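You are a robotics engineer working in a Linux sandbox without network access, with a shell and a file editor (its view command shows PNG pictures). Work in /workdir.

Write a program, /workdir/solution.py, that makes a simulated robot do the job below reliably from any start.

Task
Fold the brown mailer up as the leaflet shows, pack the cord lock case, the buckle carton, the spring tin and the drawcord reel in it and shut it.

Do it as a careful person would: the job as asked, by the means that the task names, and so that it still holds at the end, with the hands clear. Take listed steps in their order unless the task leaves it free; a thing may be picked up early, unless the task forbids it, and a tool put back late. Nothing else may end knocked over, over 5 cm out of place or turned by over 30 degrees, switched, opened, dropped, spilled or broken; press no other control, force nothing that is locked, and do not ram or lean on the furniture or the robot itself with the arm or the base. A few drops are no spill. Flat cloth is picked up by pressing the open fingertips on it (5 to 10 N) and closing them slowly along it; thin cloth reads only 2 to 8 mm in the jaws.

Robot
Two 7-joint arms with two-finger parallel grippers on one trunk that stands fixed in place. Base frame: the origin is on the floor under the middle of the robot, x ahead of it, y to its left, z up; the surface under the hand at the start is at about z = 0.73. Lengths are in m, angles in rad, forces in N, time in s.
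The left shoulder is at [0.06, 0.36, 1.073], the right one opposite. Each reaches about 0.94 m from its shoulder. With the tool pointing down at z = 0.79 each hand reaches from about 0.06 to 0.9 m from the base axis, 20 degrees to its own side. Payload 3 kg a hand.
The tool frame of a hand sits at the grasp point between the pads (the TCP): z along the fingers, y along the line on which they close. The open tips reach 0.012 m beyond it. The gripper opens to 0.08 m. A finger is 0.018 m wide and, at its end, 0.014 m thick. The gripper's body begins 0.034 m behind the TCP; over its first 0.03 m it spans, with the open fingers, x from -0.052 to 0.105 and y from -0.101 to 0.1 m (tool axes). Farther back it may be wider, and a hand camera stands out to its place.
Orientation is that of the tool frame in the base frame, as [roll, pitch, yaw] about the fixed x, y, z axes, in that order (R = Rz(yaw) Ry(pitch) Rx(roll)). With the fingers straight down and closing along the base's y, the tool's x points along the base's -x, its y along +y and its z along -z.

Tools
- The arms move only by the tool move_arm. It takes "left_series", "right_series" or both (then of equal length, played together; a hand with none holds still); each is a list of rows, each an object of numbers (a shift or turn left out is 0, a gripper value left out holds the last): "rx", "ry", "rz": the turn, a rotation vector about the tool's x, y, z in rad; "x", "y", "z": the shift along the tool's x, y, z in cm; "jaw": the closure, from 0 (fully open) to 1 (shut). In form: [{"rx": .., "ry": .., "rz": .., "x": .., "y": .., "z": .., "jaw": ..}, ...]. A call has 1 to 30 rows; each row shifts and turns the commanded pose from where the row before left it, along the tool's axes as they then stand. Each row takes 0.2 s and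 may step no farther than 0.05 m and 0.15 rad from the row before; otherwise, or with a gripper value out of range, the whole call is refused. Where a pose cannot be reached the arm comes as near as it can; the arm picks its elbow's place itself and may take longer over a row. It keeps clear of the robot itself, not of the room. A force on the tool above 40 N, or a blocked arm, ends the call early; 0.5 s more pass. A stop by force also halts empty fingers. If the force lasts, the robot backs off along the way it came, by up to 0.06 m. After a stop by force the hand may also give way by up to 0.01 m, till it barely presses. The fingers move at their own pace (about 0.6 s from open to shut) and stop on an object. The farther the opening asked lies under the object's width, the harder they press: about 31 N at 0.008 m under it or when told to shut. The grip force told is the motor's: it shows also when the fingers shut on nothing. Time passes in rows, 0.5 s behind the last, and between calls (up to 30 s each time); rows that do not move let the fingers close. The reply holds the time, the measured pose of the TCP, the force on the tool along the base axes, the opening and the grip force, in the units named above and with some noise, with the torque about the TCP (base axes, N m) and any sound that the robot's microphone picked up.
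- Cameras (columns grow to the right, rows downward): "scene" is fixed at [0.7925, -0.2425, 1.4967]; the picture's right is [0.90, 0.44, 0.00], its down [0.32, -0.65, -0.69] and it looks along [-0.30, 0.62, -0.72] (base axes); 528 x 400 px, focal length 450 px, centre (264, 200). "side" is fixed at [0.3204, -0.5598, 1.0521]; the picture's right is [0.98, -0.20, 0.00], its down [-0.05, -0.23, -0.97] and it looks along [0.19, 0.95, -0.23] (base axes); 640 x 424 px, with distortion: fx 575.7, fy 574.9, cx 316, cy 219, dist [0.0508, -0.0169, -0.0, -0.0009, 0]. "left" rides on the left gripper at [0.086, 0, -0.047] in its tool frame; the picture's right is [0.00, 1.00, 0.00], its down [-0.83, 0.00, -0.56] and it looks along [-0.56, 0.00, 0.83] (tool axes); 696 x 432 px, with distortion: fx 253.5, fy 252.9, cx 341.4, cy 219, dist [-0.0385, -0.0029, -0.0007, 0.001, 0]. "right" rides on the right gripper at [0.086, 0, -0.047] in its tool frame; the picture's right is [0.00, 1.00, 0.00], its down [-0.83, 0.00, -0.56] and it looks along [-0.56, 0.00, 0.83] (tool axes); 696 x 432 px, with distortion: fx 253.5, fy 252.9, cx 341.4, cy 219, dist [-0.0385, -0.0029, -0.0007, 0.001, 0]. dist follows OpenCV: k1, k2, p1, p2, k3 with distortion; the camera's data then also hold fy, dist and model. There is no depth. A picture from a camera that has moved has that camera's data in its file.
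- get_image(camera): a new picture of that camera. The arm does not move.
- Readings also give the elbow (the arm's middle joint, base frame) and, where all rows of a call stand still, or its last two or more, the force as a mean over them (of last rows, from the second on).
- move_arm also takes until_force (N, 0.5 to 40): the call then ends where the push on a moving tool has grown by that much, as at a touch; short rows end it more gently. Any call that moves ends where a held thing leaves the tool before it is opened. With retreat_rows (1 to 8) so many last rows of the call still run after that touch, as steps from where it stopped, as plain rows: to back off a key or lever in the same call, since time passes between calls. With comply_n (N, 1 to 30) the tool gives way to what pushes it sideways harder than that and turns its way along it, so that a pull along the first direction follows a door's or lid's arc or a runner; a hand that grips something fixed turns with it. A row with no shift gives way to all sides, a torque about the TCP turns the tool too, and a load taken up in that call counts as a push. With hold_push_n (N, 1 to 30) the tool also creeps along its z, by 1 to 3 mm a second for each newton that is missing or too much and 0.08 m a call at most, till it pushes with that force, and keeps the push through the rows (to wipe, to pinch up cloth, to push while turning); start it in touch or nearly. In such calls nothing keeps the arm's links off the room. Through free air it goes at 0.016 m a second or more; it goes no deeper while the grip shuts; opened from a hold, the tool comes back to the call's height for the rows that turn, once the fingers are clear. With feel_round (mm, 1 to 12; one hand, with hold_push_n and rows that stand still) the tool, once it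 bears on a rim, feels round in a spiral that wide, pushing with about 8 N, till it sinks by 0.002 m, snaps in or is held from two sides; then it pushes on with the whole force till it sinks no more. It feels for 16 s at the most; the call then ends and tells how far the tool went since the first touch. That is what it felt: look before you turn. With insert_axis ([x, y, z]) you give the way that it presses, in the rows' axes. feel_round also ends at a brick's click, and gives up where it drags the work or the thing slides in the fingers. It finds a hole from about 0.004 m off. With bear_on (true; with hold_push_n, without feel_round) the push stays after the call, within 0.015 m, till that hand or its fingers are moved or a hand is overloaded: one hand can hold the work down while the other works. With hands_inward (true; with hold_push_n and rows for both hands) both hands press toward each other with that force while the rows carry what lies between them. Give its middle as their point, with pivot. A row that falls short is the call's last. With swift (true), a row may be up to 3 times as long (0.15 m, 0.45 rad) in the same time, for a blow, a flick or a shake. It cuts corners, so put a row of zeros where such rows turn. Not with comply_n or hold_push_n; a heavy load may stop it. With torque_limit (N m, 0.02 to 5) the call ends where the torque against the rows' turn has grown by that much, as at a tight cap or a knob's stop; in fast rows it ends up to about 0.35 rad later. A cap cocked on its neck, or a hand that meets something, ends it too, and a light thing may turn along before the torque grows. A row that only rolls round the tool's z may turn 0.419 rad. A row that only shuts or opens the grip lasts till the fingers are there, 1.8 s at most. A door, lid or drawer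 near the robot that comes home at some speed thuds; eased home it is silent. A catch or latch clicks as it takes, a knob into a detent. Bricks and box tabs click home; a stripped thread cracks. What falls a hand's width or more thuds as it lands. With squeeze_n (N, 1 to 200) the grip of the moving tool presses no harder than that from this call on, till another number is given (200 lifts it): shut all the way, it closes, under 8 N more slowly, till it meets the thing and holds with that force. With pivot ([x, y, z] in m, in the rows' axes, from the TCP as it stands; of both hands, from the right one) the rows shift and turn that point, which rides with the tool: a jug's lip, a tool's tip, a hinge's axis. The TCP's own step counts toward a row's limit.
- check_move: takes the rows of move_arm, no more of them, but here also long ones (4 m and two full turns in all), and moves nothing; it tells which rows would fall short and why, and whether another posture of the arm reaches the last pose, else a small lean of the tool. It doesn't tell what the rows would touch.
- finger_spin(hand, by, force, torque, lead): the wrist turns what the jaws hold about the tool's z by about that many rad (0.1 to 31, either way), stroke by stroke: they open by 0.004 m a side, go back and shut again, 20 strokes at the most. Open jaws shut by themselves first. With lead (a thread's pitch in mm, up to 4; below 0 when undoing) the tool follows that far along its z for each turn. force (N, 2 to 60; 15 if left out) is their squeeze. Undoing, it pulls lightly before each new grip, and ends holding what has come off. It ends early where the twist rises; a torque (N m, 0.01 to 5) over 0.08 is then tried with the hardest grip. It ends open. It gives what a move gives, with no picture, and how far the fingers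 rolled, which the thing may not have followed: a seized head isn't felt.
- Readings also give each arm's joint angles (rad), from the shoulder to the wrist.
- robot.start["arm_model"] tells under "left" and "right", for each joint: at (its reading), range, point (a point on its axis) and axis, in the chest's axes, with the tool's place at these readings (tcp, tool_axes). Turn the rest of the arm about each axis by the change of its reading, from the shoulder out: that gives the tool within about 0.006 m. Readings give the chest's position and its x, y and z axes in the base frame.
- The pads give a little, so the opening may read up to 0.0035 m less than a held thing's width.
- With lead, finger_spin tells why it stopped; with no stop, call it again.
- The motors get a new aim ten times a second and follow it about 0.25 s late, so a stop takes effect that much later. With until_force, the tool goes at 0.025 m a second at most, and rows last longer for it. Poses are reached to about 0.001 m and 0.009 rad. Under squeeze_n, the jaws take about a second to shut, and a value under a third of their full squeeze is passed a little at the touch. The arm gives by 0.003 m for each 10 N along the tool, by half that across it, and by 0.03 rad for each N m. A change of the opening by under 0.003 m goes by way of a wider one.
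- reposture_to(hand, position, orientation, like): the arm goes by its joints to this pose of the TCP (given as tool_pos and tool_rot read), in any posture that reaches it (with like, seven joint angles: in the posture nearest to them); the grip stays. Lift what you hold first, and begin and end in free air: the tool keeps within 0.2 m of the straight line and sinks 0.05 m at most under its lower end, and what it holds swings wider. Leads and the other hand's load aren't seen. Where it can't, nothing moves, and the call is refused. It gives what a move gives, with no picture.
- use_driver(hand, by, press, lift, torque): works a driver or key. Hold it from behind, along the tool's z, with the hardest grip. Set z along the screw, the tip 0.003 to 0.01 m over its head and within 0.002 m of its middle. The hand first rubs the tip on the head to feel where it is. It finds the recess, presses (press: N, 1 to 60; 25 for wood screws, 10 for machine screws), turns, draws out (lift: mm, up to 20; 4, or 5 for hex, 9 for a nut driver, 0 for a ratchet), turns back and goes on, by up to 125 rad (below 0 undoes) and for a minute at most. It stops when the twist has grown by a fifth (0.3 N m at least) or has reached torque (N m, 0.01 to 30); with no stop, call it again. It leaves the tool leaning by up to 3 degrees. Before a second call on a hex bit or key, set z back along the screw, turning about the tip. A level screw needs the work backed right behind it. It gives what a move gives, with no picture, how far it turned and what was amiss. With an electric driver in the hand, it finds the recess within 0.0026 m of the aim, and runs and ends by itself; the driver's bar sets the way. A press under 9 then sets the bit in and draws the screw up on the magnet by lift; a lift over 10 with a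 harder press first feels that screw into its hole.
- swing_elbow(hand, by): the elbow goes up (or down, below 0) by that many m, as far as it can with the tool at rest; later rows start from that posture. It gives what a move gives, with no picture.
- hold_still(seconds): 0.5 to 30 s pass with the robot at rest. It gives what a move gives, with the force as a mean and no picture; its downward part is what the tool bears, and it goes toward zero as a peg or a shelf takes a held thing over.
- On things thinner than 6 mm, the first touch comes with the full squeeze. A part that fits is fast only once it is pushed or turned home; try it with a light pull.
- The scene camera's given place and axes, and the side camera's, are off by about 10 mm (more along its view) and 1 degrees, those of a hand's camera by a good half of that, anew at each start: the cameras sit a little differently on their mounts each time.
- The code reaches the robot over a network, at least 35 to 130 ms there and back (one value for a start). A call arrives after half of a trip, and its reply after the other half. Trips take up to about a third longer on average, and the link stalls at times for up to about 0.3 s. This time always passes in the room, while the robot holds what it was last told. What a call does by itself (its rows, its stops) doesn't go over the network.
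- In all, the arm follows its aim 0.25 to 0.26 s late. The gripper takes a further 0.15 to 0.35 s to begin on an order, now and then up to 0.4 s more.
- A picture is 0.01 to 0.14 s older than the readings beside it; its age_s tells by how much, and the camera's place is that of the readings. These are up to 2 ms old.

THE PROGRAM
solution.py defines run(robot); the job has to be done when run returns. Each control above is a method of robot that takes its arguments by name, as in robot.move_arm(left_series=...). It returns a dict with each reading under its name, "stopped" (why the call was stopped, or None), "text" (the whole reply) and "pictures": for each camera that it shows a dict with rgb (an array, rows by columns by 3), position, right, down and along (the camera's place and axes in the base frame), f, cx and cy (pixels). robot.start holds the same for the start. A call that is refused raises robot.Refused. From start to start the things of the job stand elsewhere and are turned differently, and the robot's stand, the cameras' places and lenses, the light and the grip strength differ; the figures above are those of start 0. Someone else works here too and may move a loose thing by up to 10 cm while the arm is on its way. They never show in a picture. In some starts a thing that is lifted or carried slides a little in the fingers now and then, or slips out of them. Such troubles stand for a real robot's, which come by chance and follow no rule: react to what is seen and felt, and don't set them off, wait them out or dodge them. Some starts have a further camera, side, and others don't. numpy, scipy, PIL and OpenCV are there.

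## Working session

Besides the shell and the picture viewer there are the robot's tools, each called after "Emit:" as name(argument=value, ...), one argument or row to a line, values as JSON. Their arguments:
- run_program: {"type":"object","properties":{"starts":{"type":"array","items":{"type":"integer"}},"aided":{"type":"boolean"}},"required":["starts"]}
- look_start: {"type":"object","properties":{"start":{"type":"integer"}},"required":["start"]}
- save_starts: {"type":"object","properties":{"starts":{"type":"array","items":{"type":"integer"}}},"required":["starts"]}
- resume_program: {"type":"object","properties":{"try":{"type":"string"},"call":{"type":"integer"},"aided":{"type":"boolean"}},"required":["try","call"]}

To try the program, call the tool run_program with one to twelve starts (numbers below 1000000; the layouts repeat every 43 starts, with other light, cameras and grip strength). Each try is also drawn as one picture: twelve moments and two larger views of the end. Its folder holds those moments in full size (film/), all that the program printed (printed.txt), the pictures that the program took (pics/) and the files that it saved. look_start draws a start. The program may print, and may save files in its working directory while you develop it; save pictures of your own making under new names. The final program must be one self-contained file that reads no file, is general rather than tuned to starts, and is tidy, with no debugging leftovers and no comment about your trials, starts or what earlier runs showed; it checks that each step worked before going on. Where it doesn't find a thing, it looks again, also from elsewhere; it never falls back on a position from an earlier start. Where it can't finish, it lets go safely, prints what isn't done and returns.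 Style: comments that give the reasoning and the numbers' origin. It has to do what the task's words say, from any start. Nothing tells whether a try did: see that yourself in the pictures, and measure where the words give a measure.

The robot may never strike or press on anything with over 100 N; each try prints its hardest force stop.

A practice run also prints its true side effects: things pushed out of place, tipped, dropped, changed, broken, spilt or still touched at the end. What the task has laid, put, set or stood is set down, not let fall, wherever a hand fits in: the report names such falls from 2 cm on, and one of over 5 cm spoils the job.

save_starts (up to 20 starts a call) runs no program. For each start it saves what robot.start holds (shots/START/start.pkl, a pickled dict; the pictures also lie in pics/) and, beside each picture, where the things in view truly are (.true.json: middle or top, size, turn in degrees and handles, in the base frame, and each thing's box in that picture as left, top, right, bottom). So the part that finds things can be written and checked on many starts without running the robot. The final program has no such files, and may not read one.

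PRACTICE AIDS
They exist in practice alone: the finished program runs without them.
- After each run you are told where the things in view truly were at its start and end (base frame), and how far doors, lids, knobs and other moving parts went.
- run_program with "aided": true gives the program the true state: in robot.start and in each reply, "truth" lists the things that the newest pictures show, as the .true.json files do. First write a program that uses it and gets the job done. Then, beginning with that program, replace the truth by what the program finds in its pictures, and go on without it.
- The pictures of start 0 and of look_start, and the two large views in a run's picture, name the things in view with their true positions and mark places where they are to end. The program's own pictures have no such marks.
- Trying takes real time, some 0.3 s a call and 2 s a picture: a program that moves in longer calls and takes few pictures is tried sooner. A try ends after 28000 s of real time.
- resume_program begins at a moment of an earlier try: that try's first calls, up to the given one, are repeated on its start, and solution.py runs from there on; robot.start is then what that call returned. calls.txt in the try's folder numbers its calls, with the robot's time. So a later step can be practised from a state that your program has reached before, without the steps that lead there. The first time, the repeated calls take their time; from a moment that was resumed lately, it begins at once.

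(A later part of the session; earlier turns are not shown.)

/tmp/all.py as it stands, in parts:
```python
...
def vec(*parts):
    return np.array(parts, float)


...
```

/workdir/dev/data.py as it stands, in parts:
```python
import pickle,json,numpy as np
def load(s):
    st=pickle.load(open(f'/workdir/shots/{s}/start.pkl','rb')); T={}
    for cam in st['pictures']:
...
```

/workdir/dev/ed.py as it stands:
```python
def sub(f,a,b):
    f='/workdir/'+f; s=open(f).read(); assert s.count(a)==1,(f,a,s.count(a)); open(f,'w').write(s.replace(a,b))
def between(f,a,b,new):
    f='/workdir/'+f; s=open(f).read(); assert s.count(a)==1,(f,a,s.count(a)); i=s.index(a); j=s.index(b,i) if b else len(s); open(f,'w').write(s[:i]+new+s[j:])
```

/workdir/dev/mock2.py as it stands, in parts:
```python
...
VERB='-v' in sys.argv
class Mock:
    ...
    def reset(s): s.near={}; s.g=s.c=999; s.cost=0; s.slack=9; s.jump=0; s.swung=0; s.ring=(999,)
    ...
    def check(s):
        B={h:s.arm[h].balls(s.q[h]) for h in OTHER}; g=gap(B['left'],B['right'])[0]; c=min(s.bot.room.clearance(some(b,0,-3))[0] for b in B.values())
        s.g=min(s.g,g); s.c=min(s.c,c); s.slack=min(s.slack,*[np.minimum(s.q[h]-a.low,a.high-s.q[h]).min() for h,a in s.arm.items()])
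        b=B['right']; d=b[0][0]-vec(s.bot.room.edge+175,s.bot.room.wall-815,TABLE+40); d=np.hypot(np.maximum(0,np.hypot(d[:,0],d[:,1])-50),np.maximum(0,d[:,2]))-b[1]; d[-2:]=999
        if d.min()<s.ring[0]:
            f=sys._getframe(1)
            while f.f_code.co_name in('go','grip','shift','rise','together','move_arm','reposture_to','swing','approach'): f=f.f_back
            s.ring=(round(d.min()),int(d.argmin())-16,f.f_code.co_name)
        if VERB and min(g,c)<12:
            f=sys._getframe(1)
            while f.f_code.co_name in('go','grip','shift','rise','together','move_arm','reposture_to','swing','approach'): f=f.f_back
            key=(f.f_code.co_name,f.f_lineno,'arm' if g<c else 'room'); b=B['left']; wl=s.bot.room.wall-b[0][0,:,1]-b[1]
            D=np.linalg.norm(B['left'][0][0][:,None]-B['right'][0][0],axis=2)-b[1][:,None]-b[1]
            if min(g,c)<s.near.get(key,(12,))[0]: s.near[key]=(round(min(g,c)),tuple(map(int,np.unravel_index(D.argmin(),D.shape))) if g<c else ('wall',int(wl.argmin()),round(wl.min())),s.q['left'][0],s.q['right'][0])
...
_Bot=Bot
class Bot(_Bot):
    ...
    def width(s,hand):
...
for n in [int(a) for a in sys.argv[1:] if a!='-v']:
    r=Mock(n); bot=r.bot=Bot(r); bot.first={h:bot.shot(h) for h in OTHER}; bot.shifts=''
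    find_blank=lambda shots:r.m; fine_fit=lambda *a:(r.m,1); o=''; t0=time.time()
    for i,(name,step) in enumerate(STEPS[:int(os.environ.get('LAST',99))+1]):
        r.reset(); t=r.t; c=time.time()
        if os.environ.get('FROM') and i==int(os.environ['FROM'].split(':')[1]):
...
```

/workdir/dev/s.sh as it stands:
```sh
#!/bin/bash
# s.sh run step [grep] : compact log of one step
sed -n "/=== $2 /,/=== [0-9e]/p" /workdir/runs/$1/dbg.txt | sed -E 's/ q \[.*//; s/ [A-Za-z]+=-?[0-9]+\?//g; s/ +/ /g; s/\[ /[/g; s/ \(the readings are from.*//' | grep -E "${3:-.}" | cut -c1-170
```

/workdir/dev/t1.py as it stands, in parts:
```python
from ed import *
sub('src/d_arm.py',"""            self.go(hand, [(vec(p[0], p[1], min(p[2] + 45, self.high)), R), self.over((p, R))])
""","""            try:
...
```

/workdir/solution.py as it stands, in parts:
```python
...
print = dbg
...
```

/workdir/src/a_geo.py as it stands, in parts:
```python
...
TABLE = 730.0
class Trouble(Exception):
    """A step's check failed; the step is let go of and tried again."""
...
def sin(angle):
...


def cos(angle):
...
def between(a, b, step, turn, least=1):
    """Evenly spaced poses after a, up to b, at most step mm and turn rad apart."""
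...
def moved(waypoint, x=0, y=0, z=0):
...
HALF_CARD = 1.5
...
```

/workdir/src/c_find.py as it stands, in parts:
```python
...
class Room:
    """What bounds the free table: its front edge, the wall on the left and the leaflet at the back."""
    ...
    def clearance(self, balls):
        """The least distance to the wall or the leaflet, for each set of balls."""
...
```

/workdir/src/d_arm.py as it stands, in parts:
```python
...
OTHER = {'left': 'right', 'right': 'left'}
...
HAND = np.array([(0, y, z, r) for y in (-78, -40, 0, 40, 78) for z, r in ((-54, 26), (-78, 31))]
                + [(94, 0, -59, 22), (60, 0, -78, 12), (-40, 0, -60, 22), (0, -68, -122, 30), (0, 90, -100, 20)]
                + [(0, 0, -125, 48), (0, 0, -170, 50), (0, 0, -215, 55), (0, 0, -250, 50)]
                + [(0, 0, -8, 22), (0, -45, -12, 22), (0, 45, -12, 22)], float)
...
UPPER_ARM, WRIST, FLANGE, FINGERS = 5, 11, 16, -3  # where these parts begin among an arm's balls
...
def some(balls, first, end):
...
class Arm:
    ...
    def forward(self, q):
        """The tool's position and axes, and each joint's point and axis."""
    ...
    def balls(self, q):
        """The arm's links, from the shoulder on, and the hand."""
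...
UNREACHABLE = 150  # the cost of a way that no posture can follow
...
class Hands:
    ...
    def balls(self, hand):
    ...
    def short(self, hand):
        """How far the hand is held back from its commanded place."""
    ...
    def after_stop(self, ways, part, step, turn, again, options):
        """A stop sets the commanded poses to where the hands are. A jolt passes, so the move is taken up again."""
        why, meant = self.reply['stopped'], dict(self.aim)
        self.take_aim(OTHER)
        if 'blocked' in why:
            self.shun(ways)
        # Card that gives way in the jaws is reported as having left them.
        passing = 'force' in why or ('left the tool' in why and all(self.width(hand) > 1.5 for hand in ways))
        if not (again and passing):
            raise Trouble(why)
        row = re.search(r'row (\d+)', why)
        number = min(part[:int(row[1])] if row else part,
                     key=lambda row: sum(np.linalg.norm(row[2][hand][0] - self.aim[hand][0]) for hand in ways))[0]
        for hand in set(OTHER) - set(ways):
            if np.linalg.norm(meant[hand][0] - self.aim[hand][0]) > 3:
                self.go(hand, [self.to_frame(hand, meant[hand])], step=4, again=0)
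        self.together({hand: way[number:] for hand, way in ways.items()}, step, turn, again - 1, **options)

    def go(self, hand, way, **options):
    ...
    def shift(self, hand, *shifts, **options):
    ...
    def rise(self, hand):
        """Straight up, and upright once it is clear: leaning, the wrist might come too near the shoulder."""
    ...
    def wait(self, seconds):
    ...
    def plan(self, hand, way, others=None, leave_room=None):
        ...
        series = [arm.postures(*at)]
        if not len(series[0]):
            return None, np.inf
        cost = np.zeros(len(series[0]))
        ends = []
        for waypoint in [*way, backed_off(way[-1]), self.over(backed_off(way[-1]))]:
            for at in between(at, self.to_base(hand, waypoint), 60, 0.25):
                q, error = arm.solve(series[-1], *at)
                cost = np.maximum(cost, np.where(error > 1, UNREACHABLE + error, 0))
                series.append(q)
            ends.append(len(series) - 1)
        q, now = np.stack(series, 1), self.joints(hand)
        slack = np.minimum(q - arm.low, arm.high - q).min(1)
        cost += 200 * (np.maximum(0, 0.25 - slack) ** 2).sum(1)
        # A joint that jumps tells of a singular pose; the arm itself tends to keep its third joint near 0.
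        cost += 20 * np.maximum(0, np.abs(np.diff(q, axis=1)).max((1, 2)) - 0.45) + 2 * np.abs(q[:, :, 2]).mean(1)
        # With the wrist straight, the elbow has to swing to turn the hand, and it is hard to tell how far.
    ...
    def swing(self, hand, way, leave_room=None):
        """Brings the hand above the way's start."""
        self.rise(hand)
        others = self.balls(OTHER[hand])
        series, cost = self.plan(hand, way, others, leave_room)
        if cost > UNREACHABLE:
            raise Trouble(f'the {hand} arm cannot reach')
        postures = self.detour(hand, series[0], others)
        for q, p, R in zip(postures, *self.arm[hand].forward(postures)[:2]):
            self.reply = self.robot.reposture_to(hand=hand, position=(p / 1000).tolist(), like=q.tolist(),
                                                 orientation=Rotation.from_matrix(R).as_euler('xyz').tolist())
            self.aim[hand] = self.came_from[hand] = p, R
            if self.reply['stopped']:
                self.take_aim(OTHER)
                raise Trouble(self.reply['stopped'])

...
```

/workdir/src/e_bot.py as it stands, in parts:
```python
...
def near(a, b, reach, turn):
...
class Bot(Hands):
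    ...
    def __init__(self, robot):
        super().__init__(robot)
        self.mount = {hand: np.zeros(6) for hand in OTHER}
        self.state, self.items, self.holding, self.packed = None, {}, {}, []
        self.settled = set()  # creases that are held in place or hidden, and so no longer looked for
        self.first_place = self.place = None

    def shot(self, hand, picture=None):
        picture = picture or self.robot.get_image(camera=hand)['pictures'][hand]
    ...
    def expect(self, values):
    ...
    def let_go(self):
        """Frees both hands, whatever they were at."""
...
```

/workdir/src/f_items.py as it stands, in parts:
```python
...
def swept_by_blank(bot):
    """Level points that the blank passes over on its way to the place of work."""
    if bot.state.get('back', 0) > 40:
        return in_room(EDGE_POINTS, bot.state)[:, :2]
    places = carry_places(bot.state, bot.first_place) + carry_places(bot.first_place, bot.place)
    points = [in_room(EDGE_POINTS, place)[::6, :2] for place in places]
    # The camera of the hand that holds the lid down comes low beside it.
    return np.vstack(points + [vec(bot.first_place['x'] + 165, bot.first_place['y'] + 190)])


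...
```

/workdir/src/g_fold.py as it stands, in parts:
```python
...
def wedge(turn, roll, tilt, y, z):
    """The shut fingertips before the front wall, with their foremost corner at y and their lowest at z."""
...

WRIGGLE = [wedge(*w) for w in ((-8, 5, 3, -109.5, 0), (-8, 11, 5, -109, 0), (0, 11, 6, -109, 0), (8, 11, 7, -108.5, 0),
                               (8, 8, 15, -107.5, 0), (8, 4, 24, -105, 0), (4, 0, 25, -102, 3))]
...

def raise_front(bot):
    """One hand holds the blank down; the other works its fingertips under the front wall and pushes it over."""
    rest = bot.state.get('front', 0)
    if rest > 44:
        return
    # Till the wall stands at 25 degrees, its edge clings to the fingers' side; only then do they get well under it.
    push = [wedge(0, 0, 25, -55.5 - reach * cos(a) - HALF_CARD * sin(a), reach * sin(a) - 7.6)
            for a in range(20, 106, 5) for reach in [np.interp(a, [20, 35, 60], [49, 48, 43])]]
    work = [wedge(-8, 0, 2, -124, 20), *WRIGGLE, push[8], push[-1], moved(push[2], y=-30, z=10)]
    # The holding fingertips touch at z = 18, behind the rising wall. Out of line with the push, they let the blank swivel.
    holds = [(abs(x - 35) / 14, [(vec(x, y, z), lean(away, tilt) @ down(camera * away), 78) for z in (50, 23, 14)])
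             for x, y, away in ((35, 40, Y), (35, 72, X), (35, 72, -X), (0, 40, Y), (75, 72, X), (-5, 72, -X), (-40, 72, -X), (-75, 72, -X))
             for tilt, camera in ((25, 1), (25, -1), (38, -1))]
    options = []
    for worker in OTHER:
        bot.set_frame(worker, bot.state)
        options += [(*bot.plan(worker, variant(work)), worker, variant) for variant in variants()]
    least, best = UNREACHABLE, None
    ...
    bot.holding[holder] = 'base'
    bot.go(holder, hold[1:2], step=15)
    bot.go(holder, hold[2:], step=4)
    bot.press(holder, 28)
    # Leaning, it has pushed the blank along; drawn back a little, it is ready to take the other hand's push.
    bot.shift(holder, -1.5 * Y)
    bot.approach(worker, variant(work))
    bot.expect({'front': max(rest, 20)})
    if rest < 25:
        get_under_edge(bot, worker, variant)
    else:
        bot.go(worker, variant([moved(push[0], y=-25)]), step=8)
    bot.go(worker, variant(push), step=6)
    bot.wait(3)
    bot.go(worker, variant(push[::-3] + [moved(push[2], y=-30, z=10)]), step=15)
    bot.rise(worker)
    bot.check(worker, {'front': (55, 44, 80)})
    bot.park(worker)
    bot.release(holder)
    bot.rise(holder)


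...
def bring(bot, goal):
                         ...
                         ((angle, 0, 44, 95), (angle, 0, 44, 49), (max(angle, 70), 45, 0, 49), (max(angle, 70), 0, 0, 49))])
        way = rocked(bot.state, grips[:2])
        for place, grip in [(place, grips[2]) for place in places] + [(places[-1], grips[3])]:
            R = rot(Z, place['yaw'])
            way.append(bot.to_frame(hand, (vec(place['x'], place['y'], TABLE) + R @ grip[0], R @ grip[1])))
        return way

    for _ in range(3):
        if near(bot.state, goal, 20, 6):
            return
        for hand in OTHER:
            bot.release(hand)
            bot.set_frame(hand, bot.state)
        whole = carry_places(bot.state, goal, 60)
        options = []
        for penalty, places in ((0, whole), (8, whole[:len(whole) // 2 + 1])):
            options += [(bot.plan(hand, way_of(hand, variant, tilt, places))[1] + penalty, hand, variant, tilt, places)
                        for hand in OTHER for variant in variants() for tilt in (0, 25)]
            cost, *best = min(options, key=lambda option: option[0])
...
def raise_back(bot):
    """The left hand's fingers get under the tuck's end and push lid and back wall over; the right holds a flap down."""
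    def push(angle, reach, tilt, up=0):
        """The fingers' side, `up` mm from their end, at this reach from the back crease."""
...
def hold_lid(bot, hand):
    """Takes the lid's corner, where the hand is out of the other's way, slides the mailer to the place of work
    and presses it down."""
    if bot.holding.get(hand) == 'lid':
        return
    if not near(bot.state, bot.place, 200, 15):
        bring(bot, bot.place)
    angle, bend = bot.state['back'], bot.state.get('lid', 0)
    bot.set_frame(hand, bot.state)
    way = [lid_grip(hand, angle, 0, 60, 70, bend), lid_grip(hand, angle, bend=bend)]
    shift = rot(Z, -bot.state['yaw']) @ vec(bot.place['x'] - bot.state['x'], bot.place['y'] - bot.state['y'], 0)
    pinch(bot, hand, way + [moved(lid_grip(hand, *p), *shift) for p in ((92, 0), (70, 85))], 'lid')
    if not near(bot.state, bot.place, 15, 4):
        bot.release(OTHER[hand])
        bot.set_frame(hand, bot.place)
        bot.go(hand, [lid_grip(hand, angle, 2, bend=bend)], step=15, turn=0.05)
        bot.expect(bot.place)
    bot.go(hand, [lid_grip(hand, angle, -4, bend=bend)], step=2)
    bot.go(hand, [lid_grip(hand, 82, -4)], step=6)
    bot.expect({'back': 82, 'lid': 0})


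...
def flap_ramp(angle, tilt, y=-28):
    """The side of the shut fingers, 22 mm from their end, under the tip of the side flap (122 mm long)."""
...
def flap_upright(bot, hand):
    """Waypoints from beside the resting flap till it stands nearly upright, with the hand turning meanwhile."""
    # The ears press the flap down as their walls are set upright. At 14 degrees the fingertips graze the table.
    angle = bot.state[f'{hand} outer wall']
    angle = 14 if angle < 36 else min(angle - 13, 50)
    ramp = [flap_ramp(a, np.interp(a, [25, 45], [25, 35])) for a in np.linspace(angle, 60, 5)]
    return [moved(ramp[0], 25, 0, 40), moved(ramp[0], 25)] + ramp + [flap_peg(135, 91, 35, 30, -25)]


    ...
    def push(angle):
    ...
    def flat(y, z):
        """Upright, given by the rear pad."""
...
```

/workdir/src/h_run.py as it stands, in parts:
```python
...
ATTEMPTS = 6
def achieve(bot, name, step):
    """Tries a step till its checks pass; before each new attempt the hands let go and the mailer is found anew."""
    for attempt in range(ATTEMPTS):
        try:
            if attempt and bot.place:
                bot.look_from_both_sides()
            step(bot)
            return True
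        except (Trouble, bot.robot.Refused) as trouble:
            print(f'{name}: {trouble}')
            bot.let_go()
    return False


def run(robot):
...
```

```bash
cd /workdir; for r in 24 35 33 34 30; do echo $r; dev/s.sh 064_start$r 2 | grep -vE "press:|swing|let_go|release" | head -15 | tail -11 | cut -c1-150; done
```

```text
24
[30] raise_front:1371 l [-35 40 14] e [-0. 1.3 4.8] F [0.3 -5.1 10.4] w 78.1 | M(-0,2,2) y0 t0
[33] raise_front:1374 l [-35 39 8] e [0. 2.7 10. ] F [-3.9 -7.1 27.4] w 78.1 | M(-0,2,1) y0 t0
[36] LOOK r 0.96 err(-0.3,-0.7) -0.5 
[37] approach:971 r [-35 -135 33] e [0.5 2.4 0.8] F [-1.2 0.8 0.6] w 0.0 | M(0,1,1) y1 t0
[38] get_under_edge:1328 r [-35 -132 17] e [-0.2 0.2 -0.1] F [-0.2 0.4 -0.1] w 0.0 | M(0,1,1) y1 t0
[39] get_under_edge:1329 r [-35 -121 13] e [-0.3 -2. 0.2] F [-0.2 -4.1 1.3] w 0.0 | M(0,1,1) y1 t0
[41] get_under_edge:1336 r [-35 -115 18] e [-0.2 -6.6 -1.1] F [2.2 -12. 0.1] w 0.0 | F=8 M(-0,4,2) y-0 t0
[42] STOP stopped in row 17 (right hand): the force on the tool passed its limit at 46 N
[43] after_stop:736 l [-35 39 8] e [-0.4 8.1 9.9] F [-5. 8.5 27.3] w 77.5 | F=34 M(0,7,1) y-1 t0
[44] after_stop:737 r [-35 -59 49] e [-1.3 -3.3 1.6] F [0.5 -0.1 -0.6] w 0.1 | F=34 M(-0,6,1) y-0 t0
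[44] raise_front:1381 r [-35 -59 49] e [-1.3 -3.3 1.6] F [0.5 -0.1 -0.6] w 0.1 | F=34 M(-0,6,1) y-0 t0
35
[57] raise_front:1371 r [-35 40 14] e [-0.6 0.1 3.7] F [2.1 0.8 6.6] w 79.6 | M(1,2,1) y0 t0
[60] raise_front:1374 r [-35 39 6] e [-1. 1.5 11.4] F [9.9 2.6 25.4] w 79.6 | M(1,2,1) y0 t0
[62] LOOK l 1.00 err(-2.8,-1.4) -0.1 
[63] approach:971 l [-35 -135 33] e [2.5 -0.2 1. ] F [0.5 -0.7 0.2] w 0.0 | M(2,1,1) y0 t0
[64] get_under_edge:1328 l [-35 -132 17] e [1.8 -0.4 0.5] F [0.3 0.2 0.1] w 0.0 | M(2,1,1) y0 t0
[65] get_under_edge:1329 l [-35 -121 13] e [0.3 -2.3 0. ] F [-0.2 -4. 3.8] w 0.0 | M(1,1,1) y0 t0
[67] get_under_edge:1336 l [-35 -115 18] e [-1.2 -6.9 -1.9] F [0.5 -12.8 -1.3] w 0.0 | F=8 M(0,3,2) y0 t0
[68] STOP stopped in row 17 (left hand): the force on the tool passed its limit at 42 N
[69] after_stop:736 r [-35 39 6] e [-5.2 5.3 11.6] F [-0.1 10.2 25.7] w 79.8 | F=38 M(-3,10,1) y-1 t0
[70] after_stop:737 l [-35 -59 49] e [-1.1 -2.3 0.9] F [0.1 -1. 0.5] w 0.0 | F=38 M(-2,10,1) y-1 t0
[70] raise_front:1381 l [-35 -59 49] e [-1.1 -2.3 0.9] F [0.1 -1. 0.5] w 0.0 | F=38 M(-2,10,1) y-1 t0
33
[30] raise_front:1371 l [35 40 14] e [0.5 2.2 4.3] F [-1.7 -5. 12.8] w 78.9 | M(1,3,2) y-0 t0
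[33] raise_front:1374 l [35 38 8] e [0.7 4.1 9.9] F [-2.5 -3.6 23.5] w 78.9 | M(2,3,1) y-0 t0
[35] LOOK r 1.00 err(-0.1,-0.0) 0.6 
[36] approach:971 r [35 -135 33] e [0.9 0.4 -0.4] F [0.2 -1.3 0.6] w 0.1 | M(0,0,1) y-1 t0
[37] get_under_edge:1328 r [35 -132 17] e [-0.5 0.3 -0.6] F [-0.4 0.8 -0.4] w 0.1 | M(0,0,1) y-1 t0
[38] get_under_edge:1329 r [35 -121 13] e [-0.2 -2.8 0. ] F [0.8 -3.9 2.9] w 0.1 | M(0,0,1) y-1 t0
[40] get_under_edge:1336 r [35 -116 18] e [-1.1 -7.7 -0.5] F [-1.8 -11.7 -0.8] w 0.1 | F=8 M(-0,2,2) y0 t0
[41] raise_front:1381 r [33 -57 66] e [0. 0. 0.] F [4.7 0.9 36.4] w 0.1 | F=98 M(-0,4,1) y-1 t0
raising the front wall: the right hand fell short
[44] STOP stopped in row 3 (right hand): the force on the tool passed its limit at 40 N
[45] after_stop:737 r [33 -84 135] e [-0.8 0.4 -3.3] F [-0. 0.2 0.2] w 50.3 | F=55 M(13,21,2) y3 t0
34
[30] raise_front:1371 l [-35 40 14] e [0.2 0.3 3.7] F [-2. -4. 10.6] w 76.2 | M(1,1,1) y1 t0
[33] raise_front:1374 l [-35 39 7] e [0.2 2. 10.3] F [-4. -7.5 25.9] w 76.2 | M(1,1,1) y-0 t0
[35] LOOK r 1.00 err(-1.0,0.0) 0.3 
[36] approach:971 r [-35 -135 33] e [0.6 -0.5 -0.8] F [0.6 -0.3 -0.4] w 0.0 | M(1,-0,1) y-0 t0
[37] get_under_edge:1328 r [-35 -132 17] e [0.2 -0.6 -0.8] F [-0.2 -0.8 0.3] w 0.0 | M(1,-0,1) y-0 t0
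[38] get_under_edge:1329 r [-35 -121 13] e [-0.2 -2.5 0.4] F [3.9 -5.2 3.4] w 0.0 | M(1,-0,1) y-0 t0
[40] get_under_edge:1336 r [-35 -116 18] e [-1.3 -6.3 -2.1] F [1.4 -11.7 -1.3] w 0.0 | F=8 M(1,4,2) y-0 t0
[41] raise_front:1381 r [-38 -58 66] e [0. 0. 0.] F [5.4 -2.7 31.6] w 0.0 | F=94 M(-0,6,1) y-1 t0
raising the front wall: the right hand fell short
[46] NOTE ['right hand out of reach, approached as far as the arm can: row 4 (row 4: the arm would meet the other arm; short by 0.004 m and 0.052 rad)
[50] LOOK lr 1.00 err(-0.6,-0.8) -0.4 F53(+1)
30
[19] raise_front:1371 l [-35 40 14] e [1.5 -0.4 4.2] F [0.5 -2.7 12.6] w 79.7 | M(0,1,2) y0 t0
[21] raise_front:1374 l [-35 39 9] e [1.5 1. 8.5] F [-2.8 -3.9 29.1] w 79.7 | M(0,1,1) y0 t0
[23] LOOK r 0.99 err(-0.9,0.2) -0.4 
[24] approach:971 r [-35 -135 33] e [0.4 -0.4 -0.4] F [-0.3 -0.3 0.4] w 0.1 | M(1,-0,1) y0 t0
[25] get_under_edge:1328 r [-35 -132 17] e [0.5 0.1 -0.3] F [-0.7 0.3 -0.4] w 0.1 | M(1,-0,1) y0 t0
[26] STOP stopped in row 5 (right hand): the force on the tool passed its limit at 40 N
[26] get_under_edge:1329 r [-34 -130 13] e [0. 0. 0.] F [-0.4 0.8 0.1] w 8.6 | M(1,-0,2) y0 t0
raising the front wall: stopped in row 5 (right hand): the force on the tool passed its limit at 40 N
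[34] LOOK lr 1.00 err(0.0,1.1) -0.3 F1(+1)
[36] LOOK l 0.95 err(0.3,-0.1) -0.3 
[37] approach:971 l [-35 40 50] e [0.5 2.6 -1.8] F [-0.3 0.8 0.5] w 79.8 | M(-0,0,2) y0 t0
```

```bash
cd /workdir/dev; cat > t32.py <<'E'
import sys; sys.argv=['x']
exec(open('mock2.py').read())
import pickle
L=pickle.load(open('/workdir/runs/064_start32/log.pkl','rb'))
r=Mock(32); bot=r.bot=Bot(r); m=L['marks'][4]; bot.room=Room.__new__(Room); bot.room.__dict__=m['room']
for k in('state','items','place','first_place','high'): setattr(bot,k,m[k])
st=[l for l in L['looks'] if l['n']==70][0]['got']; print(st); bot.expect(st)
_plan=_Bot.plan
def plan(s,hand,way,others=None,leave_room=None):
    q,c=_plan(s,hand,way,others,leave_room); s.lastcost=c
    if hand=='left' and q is not None:
        a=s.arm[hand]; sl=np.minimum(q-a.low,a.high-q); print(round(c,1),len(way),q[0],'slack',sl.min(1).round(2),'room',s.room.clearance(some(a.balls(q),UPPER_ARM,FINGERS)).round(),'q6',q[:,5].round(2))
    return q,c
Bot.plan=plan
try: raise_back(bot)
except Trouble as e: print(e)
E
python3 t32.py 2>&1 | tail -12 | cut -c1-700; grep -n "swing" ../runs/064_start32/dbg.txt | sed -n 1,60p | tail -22 | cut -c1-200
```

```text
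{'x': np.float64(425.66056254937206), 'y': np.float64(25.62460733019851), 'yaw': np.float64(-92.81411941967811), 'front': 68.3019751970213, 'base': 15.62084967950948, 'back': 14.537608076079932, 'lid': 3.47787076793661}
152.8 15 [ 0.7  0.8 -0.2  1.2  0.1  1.1  0.4] slack [0.9 0.7 0.4 0.4 0.6 0.6 0.7 0.8 0.8 1.  1.1 1.2 1.1 1.  0.9 0.7 0.6 0.6 0.7 0.6 0.4] room [162. 123.  86.  73. 105. 127. 152. 178. 184. 179. 170. 161. 153. 146. 143. 138. 135. 130. 126. 112.  95.] q6 [1.1 1.3 1.5 1.4 1.4 1.5 1.5 1.6 1.6 1.6 1.5 1.5 1.4 1.3 1.3 1.1 0.9 1.  1.1 0.9 0.6]
the left arm cannot reach
24:[23]    swing r cost 7.1 [-0.4  0.4  1.3  2.3 -0.6  0.8 -1.9] 
34:[35]    swing r cost 0.4 [-0.1 -1.   0.   2.8  0.   1.4 -0.1] 
38:[38]    swing l cost 0.5 [-0.2 -1.   0.   2.8  0.   1.4 -0.2] 
39:[39]    swing r cost 0.4 [ 0.9  0.2  0.1  2.2 -0.   0.7 -0.6] 
49:[49]    swing r cost 0.3 [-0.1 -1.   0.   2.8  0.   1.4 -0.1] 
50:[50]    swing l cost 0.5 [ 0.7  0.3 -0.2  2.   0.1  0.8 -1.2] 
55:[55]    swing r cost 13.1 [ 0.7 -0.1  0.2  2.6  0.1  0.6 -0.7] 
69:[69]    swing r cost 4.0 [ 1.8 -0.7 -1.4  2.6 -0.9  1.  -0.3] 
76:[76]     swing:853 l [-200  114  200] e [0.6 0.2 0.8] F [ 0.2 -0.3  0.2] w 69.8 | B=16 L=8? F=68 M(2,-1,2) y-0 t0 q [ 0.17  0.1   0.12  2.35 -0.03  0.69 -1.27]
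77:[76]    swing FAILED left 152.85403180307821 [[ 0.2  0.1  0.1  2.4 -0.   0.7 -1.3]]
81:[79]    swing l cost 0.2 [ 0.4 -0.3 -0.1  2.5 -0.   1.  -1.2] 
82:[80]    swing r cost 0.4 [ 0.5 -0.2 -0.1  2.4 -0.   1.  -1.1] 
84:[83]    swing r cost 3.9 [ 1.8 -0.7 -1.4  2.6 -0.9  1.  -0.3] 
90:[88]    swing FAILED left 152.49958262467518 [[ 0.4 -0.3 -0.1  2.5 -0.   1.  -1.2]]
94:[91]    swing l cost 0.1 [ 0.4 -0.3 -0.1  2.5 -0.   1.  -1.2] 
95:[92]    swing r cost 0.4 [ 0.5 -0.2 -0.1  2.4 -0.   1.  -1.1] 
97:[95]    swing r cost 3.9 [ 1.8 -0.7 -1.4  2.6 -0.9  1.  -0.4] 
103:[100]    swing FAILED left 152.71468750567598 [[ 0.4 -0.3 -0.1  2.5 -0.   1.  -1.2]]
107:[103]    swing l cost 0.1 [ 0.4 -0.3 -0.1  2.5 -0.   1.  -1.2] 
108:[104]    swing r cost 0.4 [ 0.5 -0.2 -0.1  2.4 -0.   1.  -1.1] 
110:[107]    swing r cost 3.9 [ 1.8 -0.7 -1.4  2.6 -0.9  1.  -0.4] 
116:[112]    swing FAILED left 153.0710198293553 [[ 0.4 -0.3 -0.1  2.5 -0.   1.  -1.2]]
```

```bash
cd /workdir/dev; python3 - <<'E'
from ed import sub, between
between('src/g_fold.py', "WRIGGLE = [", "def raise_front", '''def under_front(angle, reach):
    """The leaning fingertips' foremost corner on the front wall's outside, at this reach from its crease."""
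    return wedge(0, 0, 25, -55.5 - reach * cos(angle) - HALF_CARD * sin(angle), reach * sin(angle) - 7.6)


WRIGGLE = [wedge(*w) for w in ((-8, 5, 3, -109.5, 0), (-8, 11, 5, -109, 0), (0, 11, 6, -109, 0), (8, 11, 7, -108.5, 0),
                               (8, 8, 15, -107.5, 0), (8, 4, 24, -105, 0), (4, 0, 25, -102, 3))]


def lift_edge(bot, hand, variant):
    """The fingertips are too blunt to slip under card that lies flat. So one is pressed against the edge (at
    y = -113) and carries it up by friction as the hand rolls; the hand then swivels the other in below it."""
    bot.go(hand, variant([wedge(-8, 0, 2, -121, 4)]), step=8)
    bot.go(hand, variant([wedge(-8, 0, 2, -120, 0)] * 2 + [wedge(-8, 0, 2, -109.5, 0)]), step=2, again=0)
    # Where the edge is as seen, it holds the hand back by 3 mm; the rest is what the look was off by.
    off = 0
    while off < 6 and bot.short(hand)[1] + 3 > 1.2:
        bot.shift(hand, 2 * Y, step=2, again=0)
        off += 2
    off += bot.short(hand)[1] + 3
    bot.go(hand, variant([moved(w, y=off) for w in WRIGGLE]), step=1.5, turn=0.035, again=0)
    # The edge may stay caught on the fingertips' corner. So it is only lifted till it will rest 30 mm high.
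    bot.go(hand, variant([under_front(a, np.interp(a, [20, 35, 65], [49, 48, 52])) for a in range(20, 66, 5)]), step=6)
    bot.go(hand, variant([under_front(*p) for p in ((45, 52), (25, 54), (18, 70))]), step=12)


''')
between('src/g_fold.py', "    # Till the wall stands at 25 degrees", "    # The holding fingertips", """    push = [under_front(14, 68)] + [under_front(a, 42) for a in range(22, 108, 5)]
    work = [wedge(-8, 0, 2, -124, 20), *WRIGGLE, push[8], push[-1], under_front(30, 85)]
""")
between('src/g_fold.py', "    if rest < 25:\n", "    bot.rise(worker)\n", """    if rest < 22:
        lift_edge(bot, worker, variant)
    bot.go(worker, variant(push), step=7)
    bot.wait(3)
    bot.go(worker, variant(push[:1:-3] + work[-1:]), step=15)
""")
sub('src/d_arm.py', "np.where(error > 1, UNREACHABLE + error, 0)", "np.where(error > 1, 30 * error, 0)")
sub('src/d_arm.py', """        passing = 'force' in why or ('left the tool' in why and all(self.width(hand) > 1.5 for hand in ways))
        if not (again and passing):
            raise Trouble(why)
""", """        gave_way = 'left the tool' in why and all(self.width(hand) > 1.5 for hand in OTHER if f'{hand} hand' in why)
        if not (again > 0 and 'force' in why or again > -4 and gave_way):
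            raise Trouble(why)
""")
sub('src/d_arm.py', "raise Trouble(f'the {hand} arm cannot reach')", "raise OutOfReach(f'the {hand} arm cannot reach')")
sub('src/e_bot.py', "        self.first_place = self.place = None\n", "        self.first_place = self.place = None\n        self.leeway = 20  # how far the mailer may lie from its place of work\n")
sub('src/g_fold.py', """        if near(bot.state, goal, 20, 6):
            return
""", """        if near(bot.state, goal, bot.leeway, 0.3 * bot.leeway):
            return
""")
sub('src/g_fold.py', "if not near(bot.state, bot.place, 15, 4):", "if not near(bot.state, bot.place, 0.75 * bot.leeway, 0.2 * bot.leeway):")
sub('src/h_run.py', """    for attempt in range(ATTEMPTS):
""", """    bot.leeway = 20
    for attempt in range(ATTEMPTS):
""")
sub('src/h_run.py', """            bot.let_go()
""", """            bot.let_go()
            if isinstance(trouble, OutOfReach):
                bot.leeway = 7
""")
s=open('mock2.py').read()
s=s.replace("        if VERB and min(g,c)<12:","""        if os.environ.get('LOW') and s.bot.place:
            f=sys._getframe(1)
            while f.f_code.co_name in('go','grip','shift','rise','together','move_arm','reposture_to','swing','approach','pinch'): f=f.f_back
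            for h in OTHER:
                p,R,_,_=s.arm[h].forward(s.q[h]); p=p[0]; R=R[0]; w=s.w[h]*500
                P=np.array([(x,sd*(w+y),z) for x in(-9,9) for sd in(-1,1) for y,z in((0,12),(13.5,12),(17,-10),(25,-30))])@R.T+p; r_=np.zeros(len(P))
                P=np.vstack([P,HAND[:-3,:3]@R.T+p]); r_=np.r_[r_,HAND[:-3,3]]; k=P[:,2]-r_<TABLE+25
                pl=s.bot.first_place if s.step<5 else s.bot.place
                for q_,rr in zip(P[k],r_[k]):
                    d=q_[:2]-(pl['x'],pl['y'])
                    if d[1]+rr>150: s.low.setdefault((s.step,f.f_code.co_name,h[0],int(rr)),[]).append(d)
        if VERB and min(g,c)<12:""")
s=s.replace("r.reset(); t=r.t; c=time.time()","r.reset(); r.step=i; t=r.t; c=time.time()").replace("bot.shifts=''","bot.shifts=''; r.low={}")
s+="""    for k,v in r.low.items():
        if k[1] not in('pick','shift_item','put_in'): v=np.array(v); print('    ',k,v.min(0).round(),v.max(0).round())
"""
open('mock2.py','w').write(s)
E
grep -n "class Trouble" -A3 ../src/a_geo.py
```

```text
15:class Trouble(Exception):
16-    """A step's check failed; the step is let go of and tried again."""
17-
18-
```

```bash
cd /workdir/dev; python3 - <<'E'
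from ed import sub, between
sub('src/a_geo.py', '''let go of and tried again."""
''', '''let go of and tried again."""


class OutOfReach(Trouble):
    """No posture follows the way; it may help to set the mailer more exactly in its place."""
''')
E
(LOW=1 python3 mock2.py 30 > /tmp/m30.txt &  LOW=1 python3 mock2.py 32 > /tmp/m32.txt; wait); cat /tmp/m30.txt /tmp/m32.txt | cut -c1-200
```

```text
30 X349/484 Y82 sim 616 cpu 39 []   3:c19 5:c19s0.00 6:s0.00RING(4, 10, 'raise_flap') 7:c42s0.00RING(-2, 10, 'fold_right_flap') 13:RING(7, 16, 'turn_tuck') 14:RING(7, 16, 'bend_wing') 15:RING(7, 16, '
     (3, 'tip_up_base', 'l', 22) [165. 174.] [165. 174.]
     (15, 'hold_ledge', 'l', 22) [ -1. 168.] [ -1. 168.]
     (15, 'release', 'l', 22) [ -1. 168.] [ -1. 168.]
     (15, 'bend_wing', 'l', 22) [ -1. 168.] [ -1. 168.]
     (16, 'shut_lid', 'l', 22) [ -1. 168.] [ -1. 168.]
     (16, 'release', 'l', 22) [ -1. 168.] [ -1. 168.]
32 X420/490 Y32 sim 612 cpu 31 []   0:c11 3:c13 6:RING(-3, 10, 'fold_back_ear') 7:c25RING(-1, 10, 'fold_right_flap') 13:RING(7, 16, 'turn_tuck') 14:RING(7, 16, 'bend_wing') 15:RING(7, 16, 'hold_ledge'
     (3, 'tip_up_base', 'l', 22) [165. 174.] [165. 174.]
     (15, 'hold_ledge', 'l', 22) [ -1. 168.] [ -1. 168.]
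     (15, 'release', 'l', 22) [ -1. 168.] [ -1. 168.]
     (15, 'bend_wing', 'l', 22) [ -1. 168.] [ -1. 168.]
     (16, 'shut_lid', 'l', 22) [ -1. 168.] [ -1. 168.]
     (16, 'release', 'l', 22) [ -1. 168.] [ -1. 168.]
```

```bash
cd /workdir/dev; python3 - <<'E'
s=open('mock2.py').read()
s=s.replace("r.reset(); r.step=i;","(i==8 and bot.expect({'left outer wall':30})); r.reset(); r.step=i;")
open('mock2.py','w').write(s)
E
LAST=8 LOW=1 python3 mock2.py 32 | cut -c1-200; python3 - <<'E'
import pickle,glob
for f in sorted(glob.glob('/workdir/runs/06[34]_*/log.pkl')):
    m=pickle.load(open(f,'rb'))['marks']
    if 8 in m:
        p=m[8]['place']; o=[]
        for k in m[8]['items']:
            a=m[8]['T'][k]['centre']; b=m[9]['T'][k]['centre'] if 9 in m else a
            x,y=a[0]*1000-p['x'],a[1]*1000-p['y']
            if -90<x<35: o.append(f"{k.split()[-1]}({x:.0f},{y:.0f}) moved {1000*((a[0]-b[0])**2+(a[1]-b[1])**2)**.5:.0f}")
        print(f.split('/')[3],o)
E
```

```text
32 X420/490 Y32 sim 408 cpu 24 []   0:c11 3:c13 6:RING(-3, 10, 'fold_back_ear') 7:c25RING(-1, 10, 'fold_right_flap')
     (3, 'tip_up_base', 'l', 22) [165. 174.] [165. 174.]
     (8, 'fold_left_flap', 'l', 0) [-45. 200.] [-11. 254.]
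     (8, 'fold_left_flap', 'l', 22) [-28. 321.] [-28. 351.]
063_start13 ['tin(16,323) moved 0', 'reel(-30,388) moved 0']
063_start16 ['tin(28,293) moved 0', 'case(17,380) moved 0']
063_start19 ['tin(18,442) moved 0', 'carton(-8,303) moved 0']
063_start2 ['reel(-9,283) moved 0']
063_start21 []
063_start6 ['tin(-83,300) moved 0', 'carton(-3,395) moved 0']
064_start24 ['tin(32,295) moved 0']
064_start25 ['carton(-2,302) moved 0', 'reel(-72,320) moved 0']
064_start28 []
064_start30 ['tin(-16,247) moved 0', 'case(4,392) moved 0']
064_start31 ['carton(-47,320) moved 5']
064_start33 ['case(-40,332) moved 18']
064_start34 ['tin(-73,330) moved 0']
064_start35 ['case(-17,291) moved 0']
064_start37 ['reel(-17,380) moved 0']
064_start38 ['carton(28,428) moved 0']
```

```bash
cd /workdir/dev; python3 - <<'E'
from ed import sub, between
sub('src/g_fold.py', """    ramp = [flap_ramp(a, np.interp(a, [25, 45], [25, 35])) for a in np.linspace(angle, 60, 5)]
""", """    # While the hand is low it leans little, so that its camera passes over the items.
    ramp = [flap_ramp(a, np.interp(a, [14, 25, 45], [12, 25, 35])) for a in np.linspace(angle, 60, 5)]
""")
sub('src/f_items.py', """    # The camera of the hand that holds the lid down comes low beside it.
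    return np.vstack(points + [vec(bot.first_place['x'] + 165, bot.first_place['y'] + 190)])
""", """    # The camera of the hand that holds the lid down comes low beside it, and so do the fingers that raise the left flap.
    return np.vstack(points + [vec(bot.first_place['x'] + 165, bot.first_place['y'] + 190)]
                     + [vec(bot.place['x'] + x, bot.place['y'] + y) for x in (-50, -28, -6) for y in (230, 262)])
""")
E
LAST=8 LOW=1 python3 mock2.py 30 | cut -c1-200; cd ..; dev/s.sh 064_start33 11 | sed -E 's/\|.*M\(/M(/' | head -8 | cut -c1-150;  dev/s.sh 064_start35 1 | sed -E 's/\|.*M\(/M(/' | grep -B8 "not in the" | cut -c1-150; dev/s.sh 064_start33 12 | grep -A2 STOP | cut -c1-100; dev/s.sh 064_start34 12 | grep -A2 STOP | cut -c1-100; dev/s.sh 064_start25 6 | grep -B2 -A3 STOP | cut -c1-160
```

```text
30 X349/484 Y82 sim 424 cpu 21 [s]   3:c19 5:c19s0.00 6:s0.00RING(4, 10, 'raise_flap') 7:c42s0.00RING(-2, 10, 'fold_right_flap')
     (3, 'tip_up_base', 'l', 22) [165. 174.] [165. 174.]
     (8, 'fold_left_flap', 'l', 0) [-42. 199.] [-14. 250.]
[284] === 11 packing the buckle carton t=588 real 1112
[285] swing l cost 1.9 [0. 0.5 -0.3 1.5 0.2 1.2 -3. ] 
[286] pick:1151 l [-382 267 130] e [-2.3 -1. 0.9] F [0.2 -0.8 0.4] w 78.3 M(0,-0,1) y0 t0
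[287] SPOT buckle carton (739,520) err(-1.4,-0.3) 0 score 0.33
[288] pick:1164 l [-382 266 53] e [-2.4 0.2 0.6] F [0.6 0.7 -0.2] w 78.3 M(0,-0,1) y0 t0
[289] pick:1165 l [-382 266 23] e [0.5 -0.1 0.9] F [0.9 -0.1 -0.7] w 78.3 M(0,-0,1) y0 t0
[290] pick:1166 l [-382 266 23] e [0.1 -0.2 0.6] F [-0.5 0.1 0.4] w 0.1 M(0,-0,1) y0 t0
packing the buckle carton: the buckle carton is not in the jaws
[24] shift_item:1224 l [470 324 24] e [0.4 0.7 -0.1] F [-0.4 0.4 0.8] w 57.6 M(527,53,1) y-159 t0
[25] shift_item:1225 l [470 324 200] e [-0.8 -1.5 -1. ] F [-0.3 -0.3 -0.5] w 57.6 M(527,53,1) y-159 t0
[26] swing l cost 0.6 [0.1 0.1 0.1 2.3 -0. 0.7 -0.7] 
[27] pick:1151 l [572 253 130] e [0.2 0.7 -0.8] F [1. 0.1 -0.5] w 55.5 M(527,53,1) y-159 t0
[28] SPOT buckle carton (572,255) err(-0.8,2.7) 0 score 0.28
[29] pick:1164 l [572 255 53] e [-0.5 -1. -1. ] F [-0.5 -0.6 -0.3] w 55.5 M(527,53,1) y-159 t0
[30] pick:1165 l [572 255 23] e [1.9 -0.1 8.5] F [-6.8 2.2 19.1] w 55.0 M(527,53,1) y-159 t0
[31] pick:1166 l [572 255 23] e [0.4 -0.8 -0.5] F [0.3 0.3 -0.2] w 0.0 M(527,53,1) y-159 t0
making room: the buckle carton is not in the jaws
[323] STOP stopped in row 21 (left hand): the held thing left the tool; the commanded pose is now th
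[323] put_in:1272 l [-108 -22 98] e [0. 0. 0.] F [1.2 0.4 1. ] w 0.0 | F=90 lI=92 lfe=90 lP=88 lO=90
packing the drawcord reel: stopped in row 21 (left hand): the held thing left the tool; the commande
[289] STOP stopped in row 14 (left hand): the held thing left the tool; the commanded pose is now th
[289] put_in:1272 l [-265 -21 58] e [0. 0. 0.] F [0.9 0.7 0. ] w 0.0 | F=90 B=84 lfe=90 lO=90 lP=87 
packing the drawcord reel: stopped in row 14 (left hand): the held thing left the tool; the commande
[138] fold_back_ear:1605 r [137 46 40] e [-0.9 -1.1 0.3] F [0.1 0.4 -0.2] w 44.2 | L=3 lbe=74 M(-1,-1,2) y0 t0
[139] fold_back_ear:1605 r [97 6 40] e [-0.3 0. 0.4] F [1.5 0.2 0. ] w 26.3 | rbe=77 B=79 L=3 M(-2,-2,2) y-1 t0
[140] STOP stopped in row 21 (right hand): the force on the tool passed its limit at 40 N
[141] after_stop:736 l [-74 77 153] e [-0. 0.6 3. ] F [-1.5 1.1 8. ] w 2.6 | rbe=37 L=5 lbe=74 M(-1,-4,2) y1 t0
[142] after_stop:737 r [207 49 42] e [-1.1 -1.2 10.8] F [2. -5.5 24.3] w 80.1 | rbe=37 L=5 lbe=74 M(-2,-3,1) y0 t0
[142] fold_back_ear:1605 r [207 49 42] e [-1.1 -1.2 10.8] F [2. -5.5 24.3] w 80.1 | rbe=37 L=5 lbe=74 M(-2,-3,1) y0 t0
```

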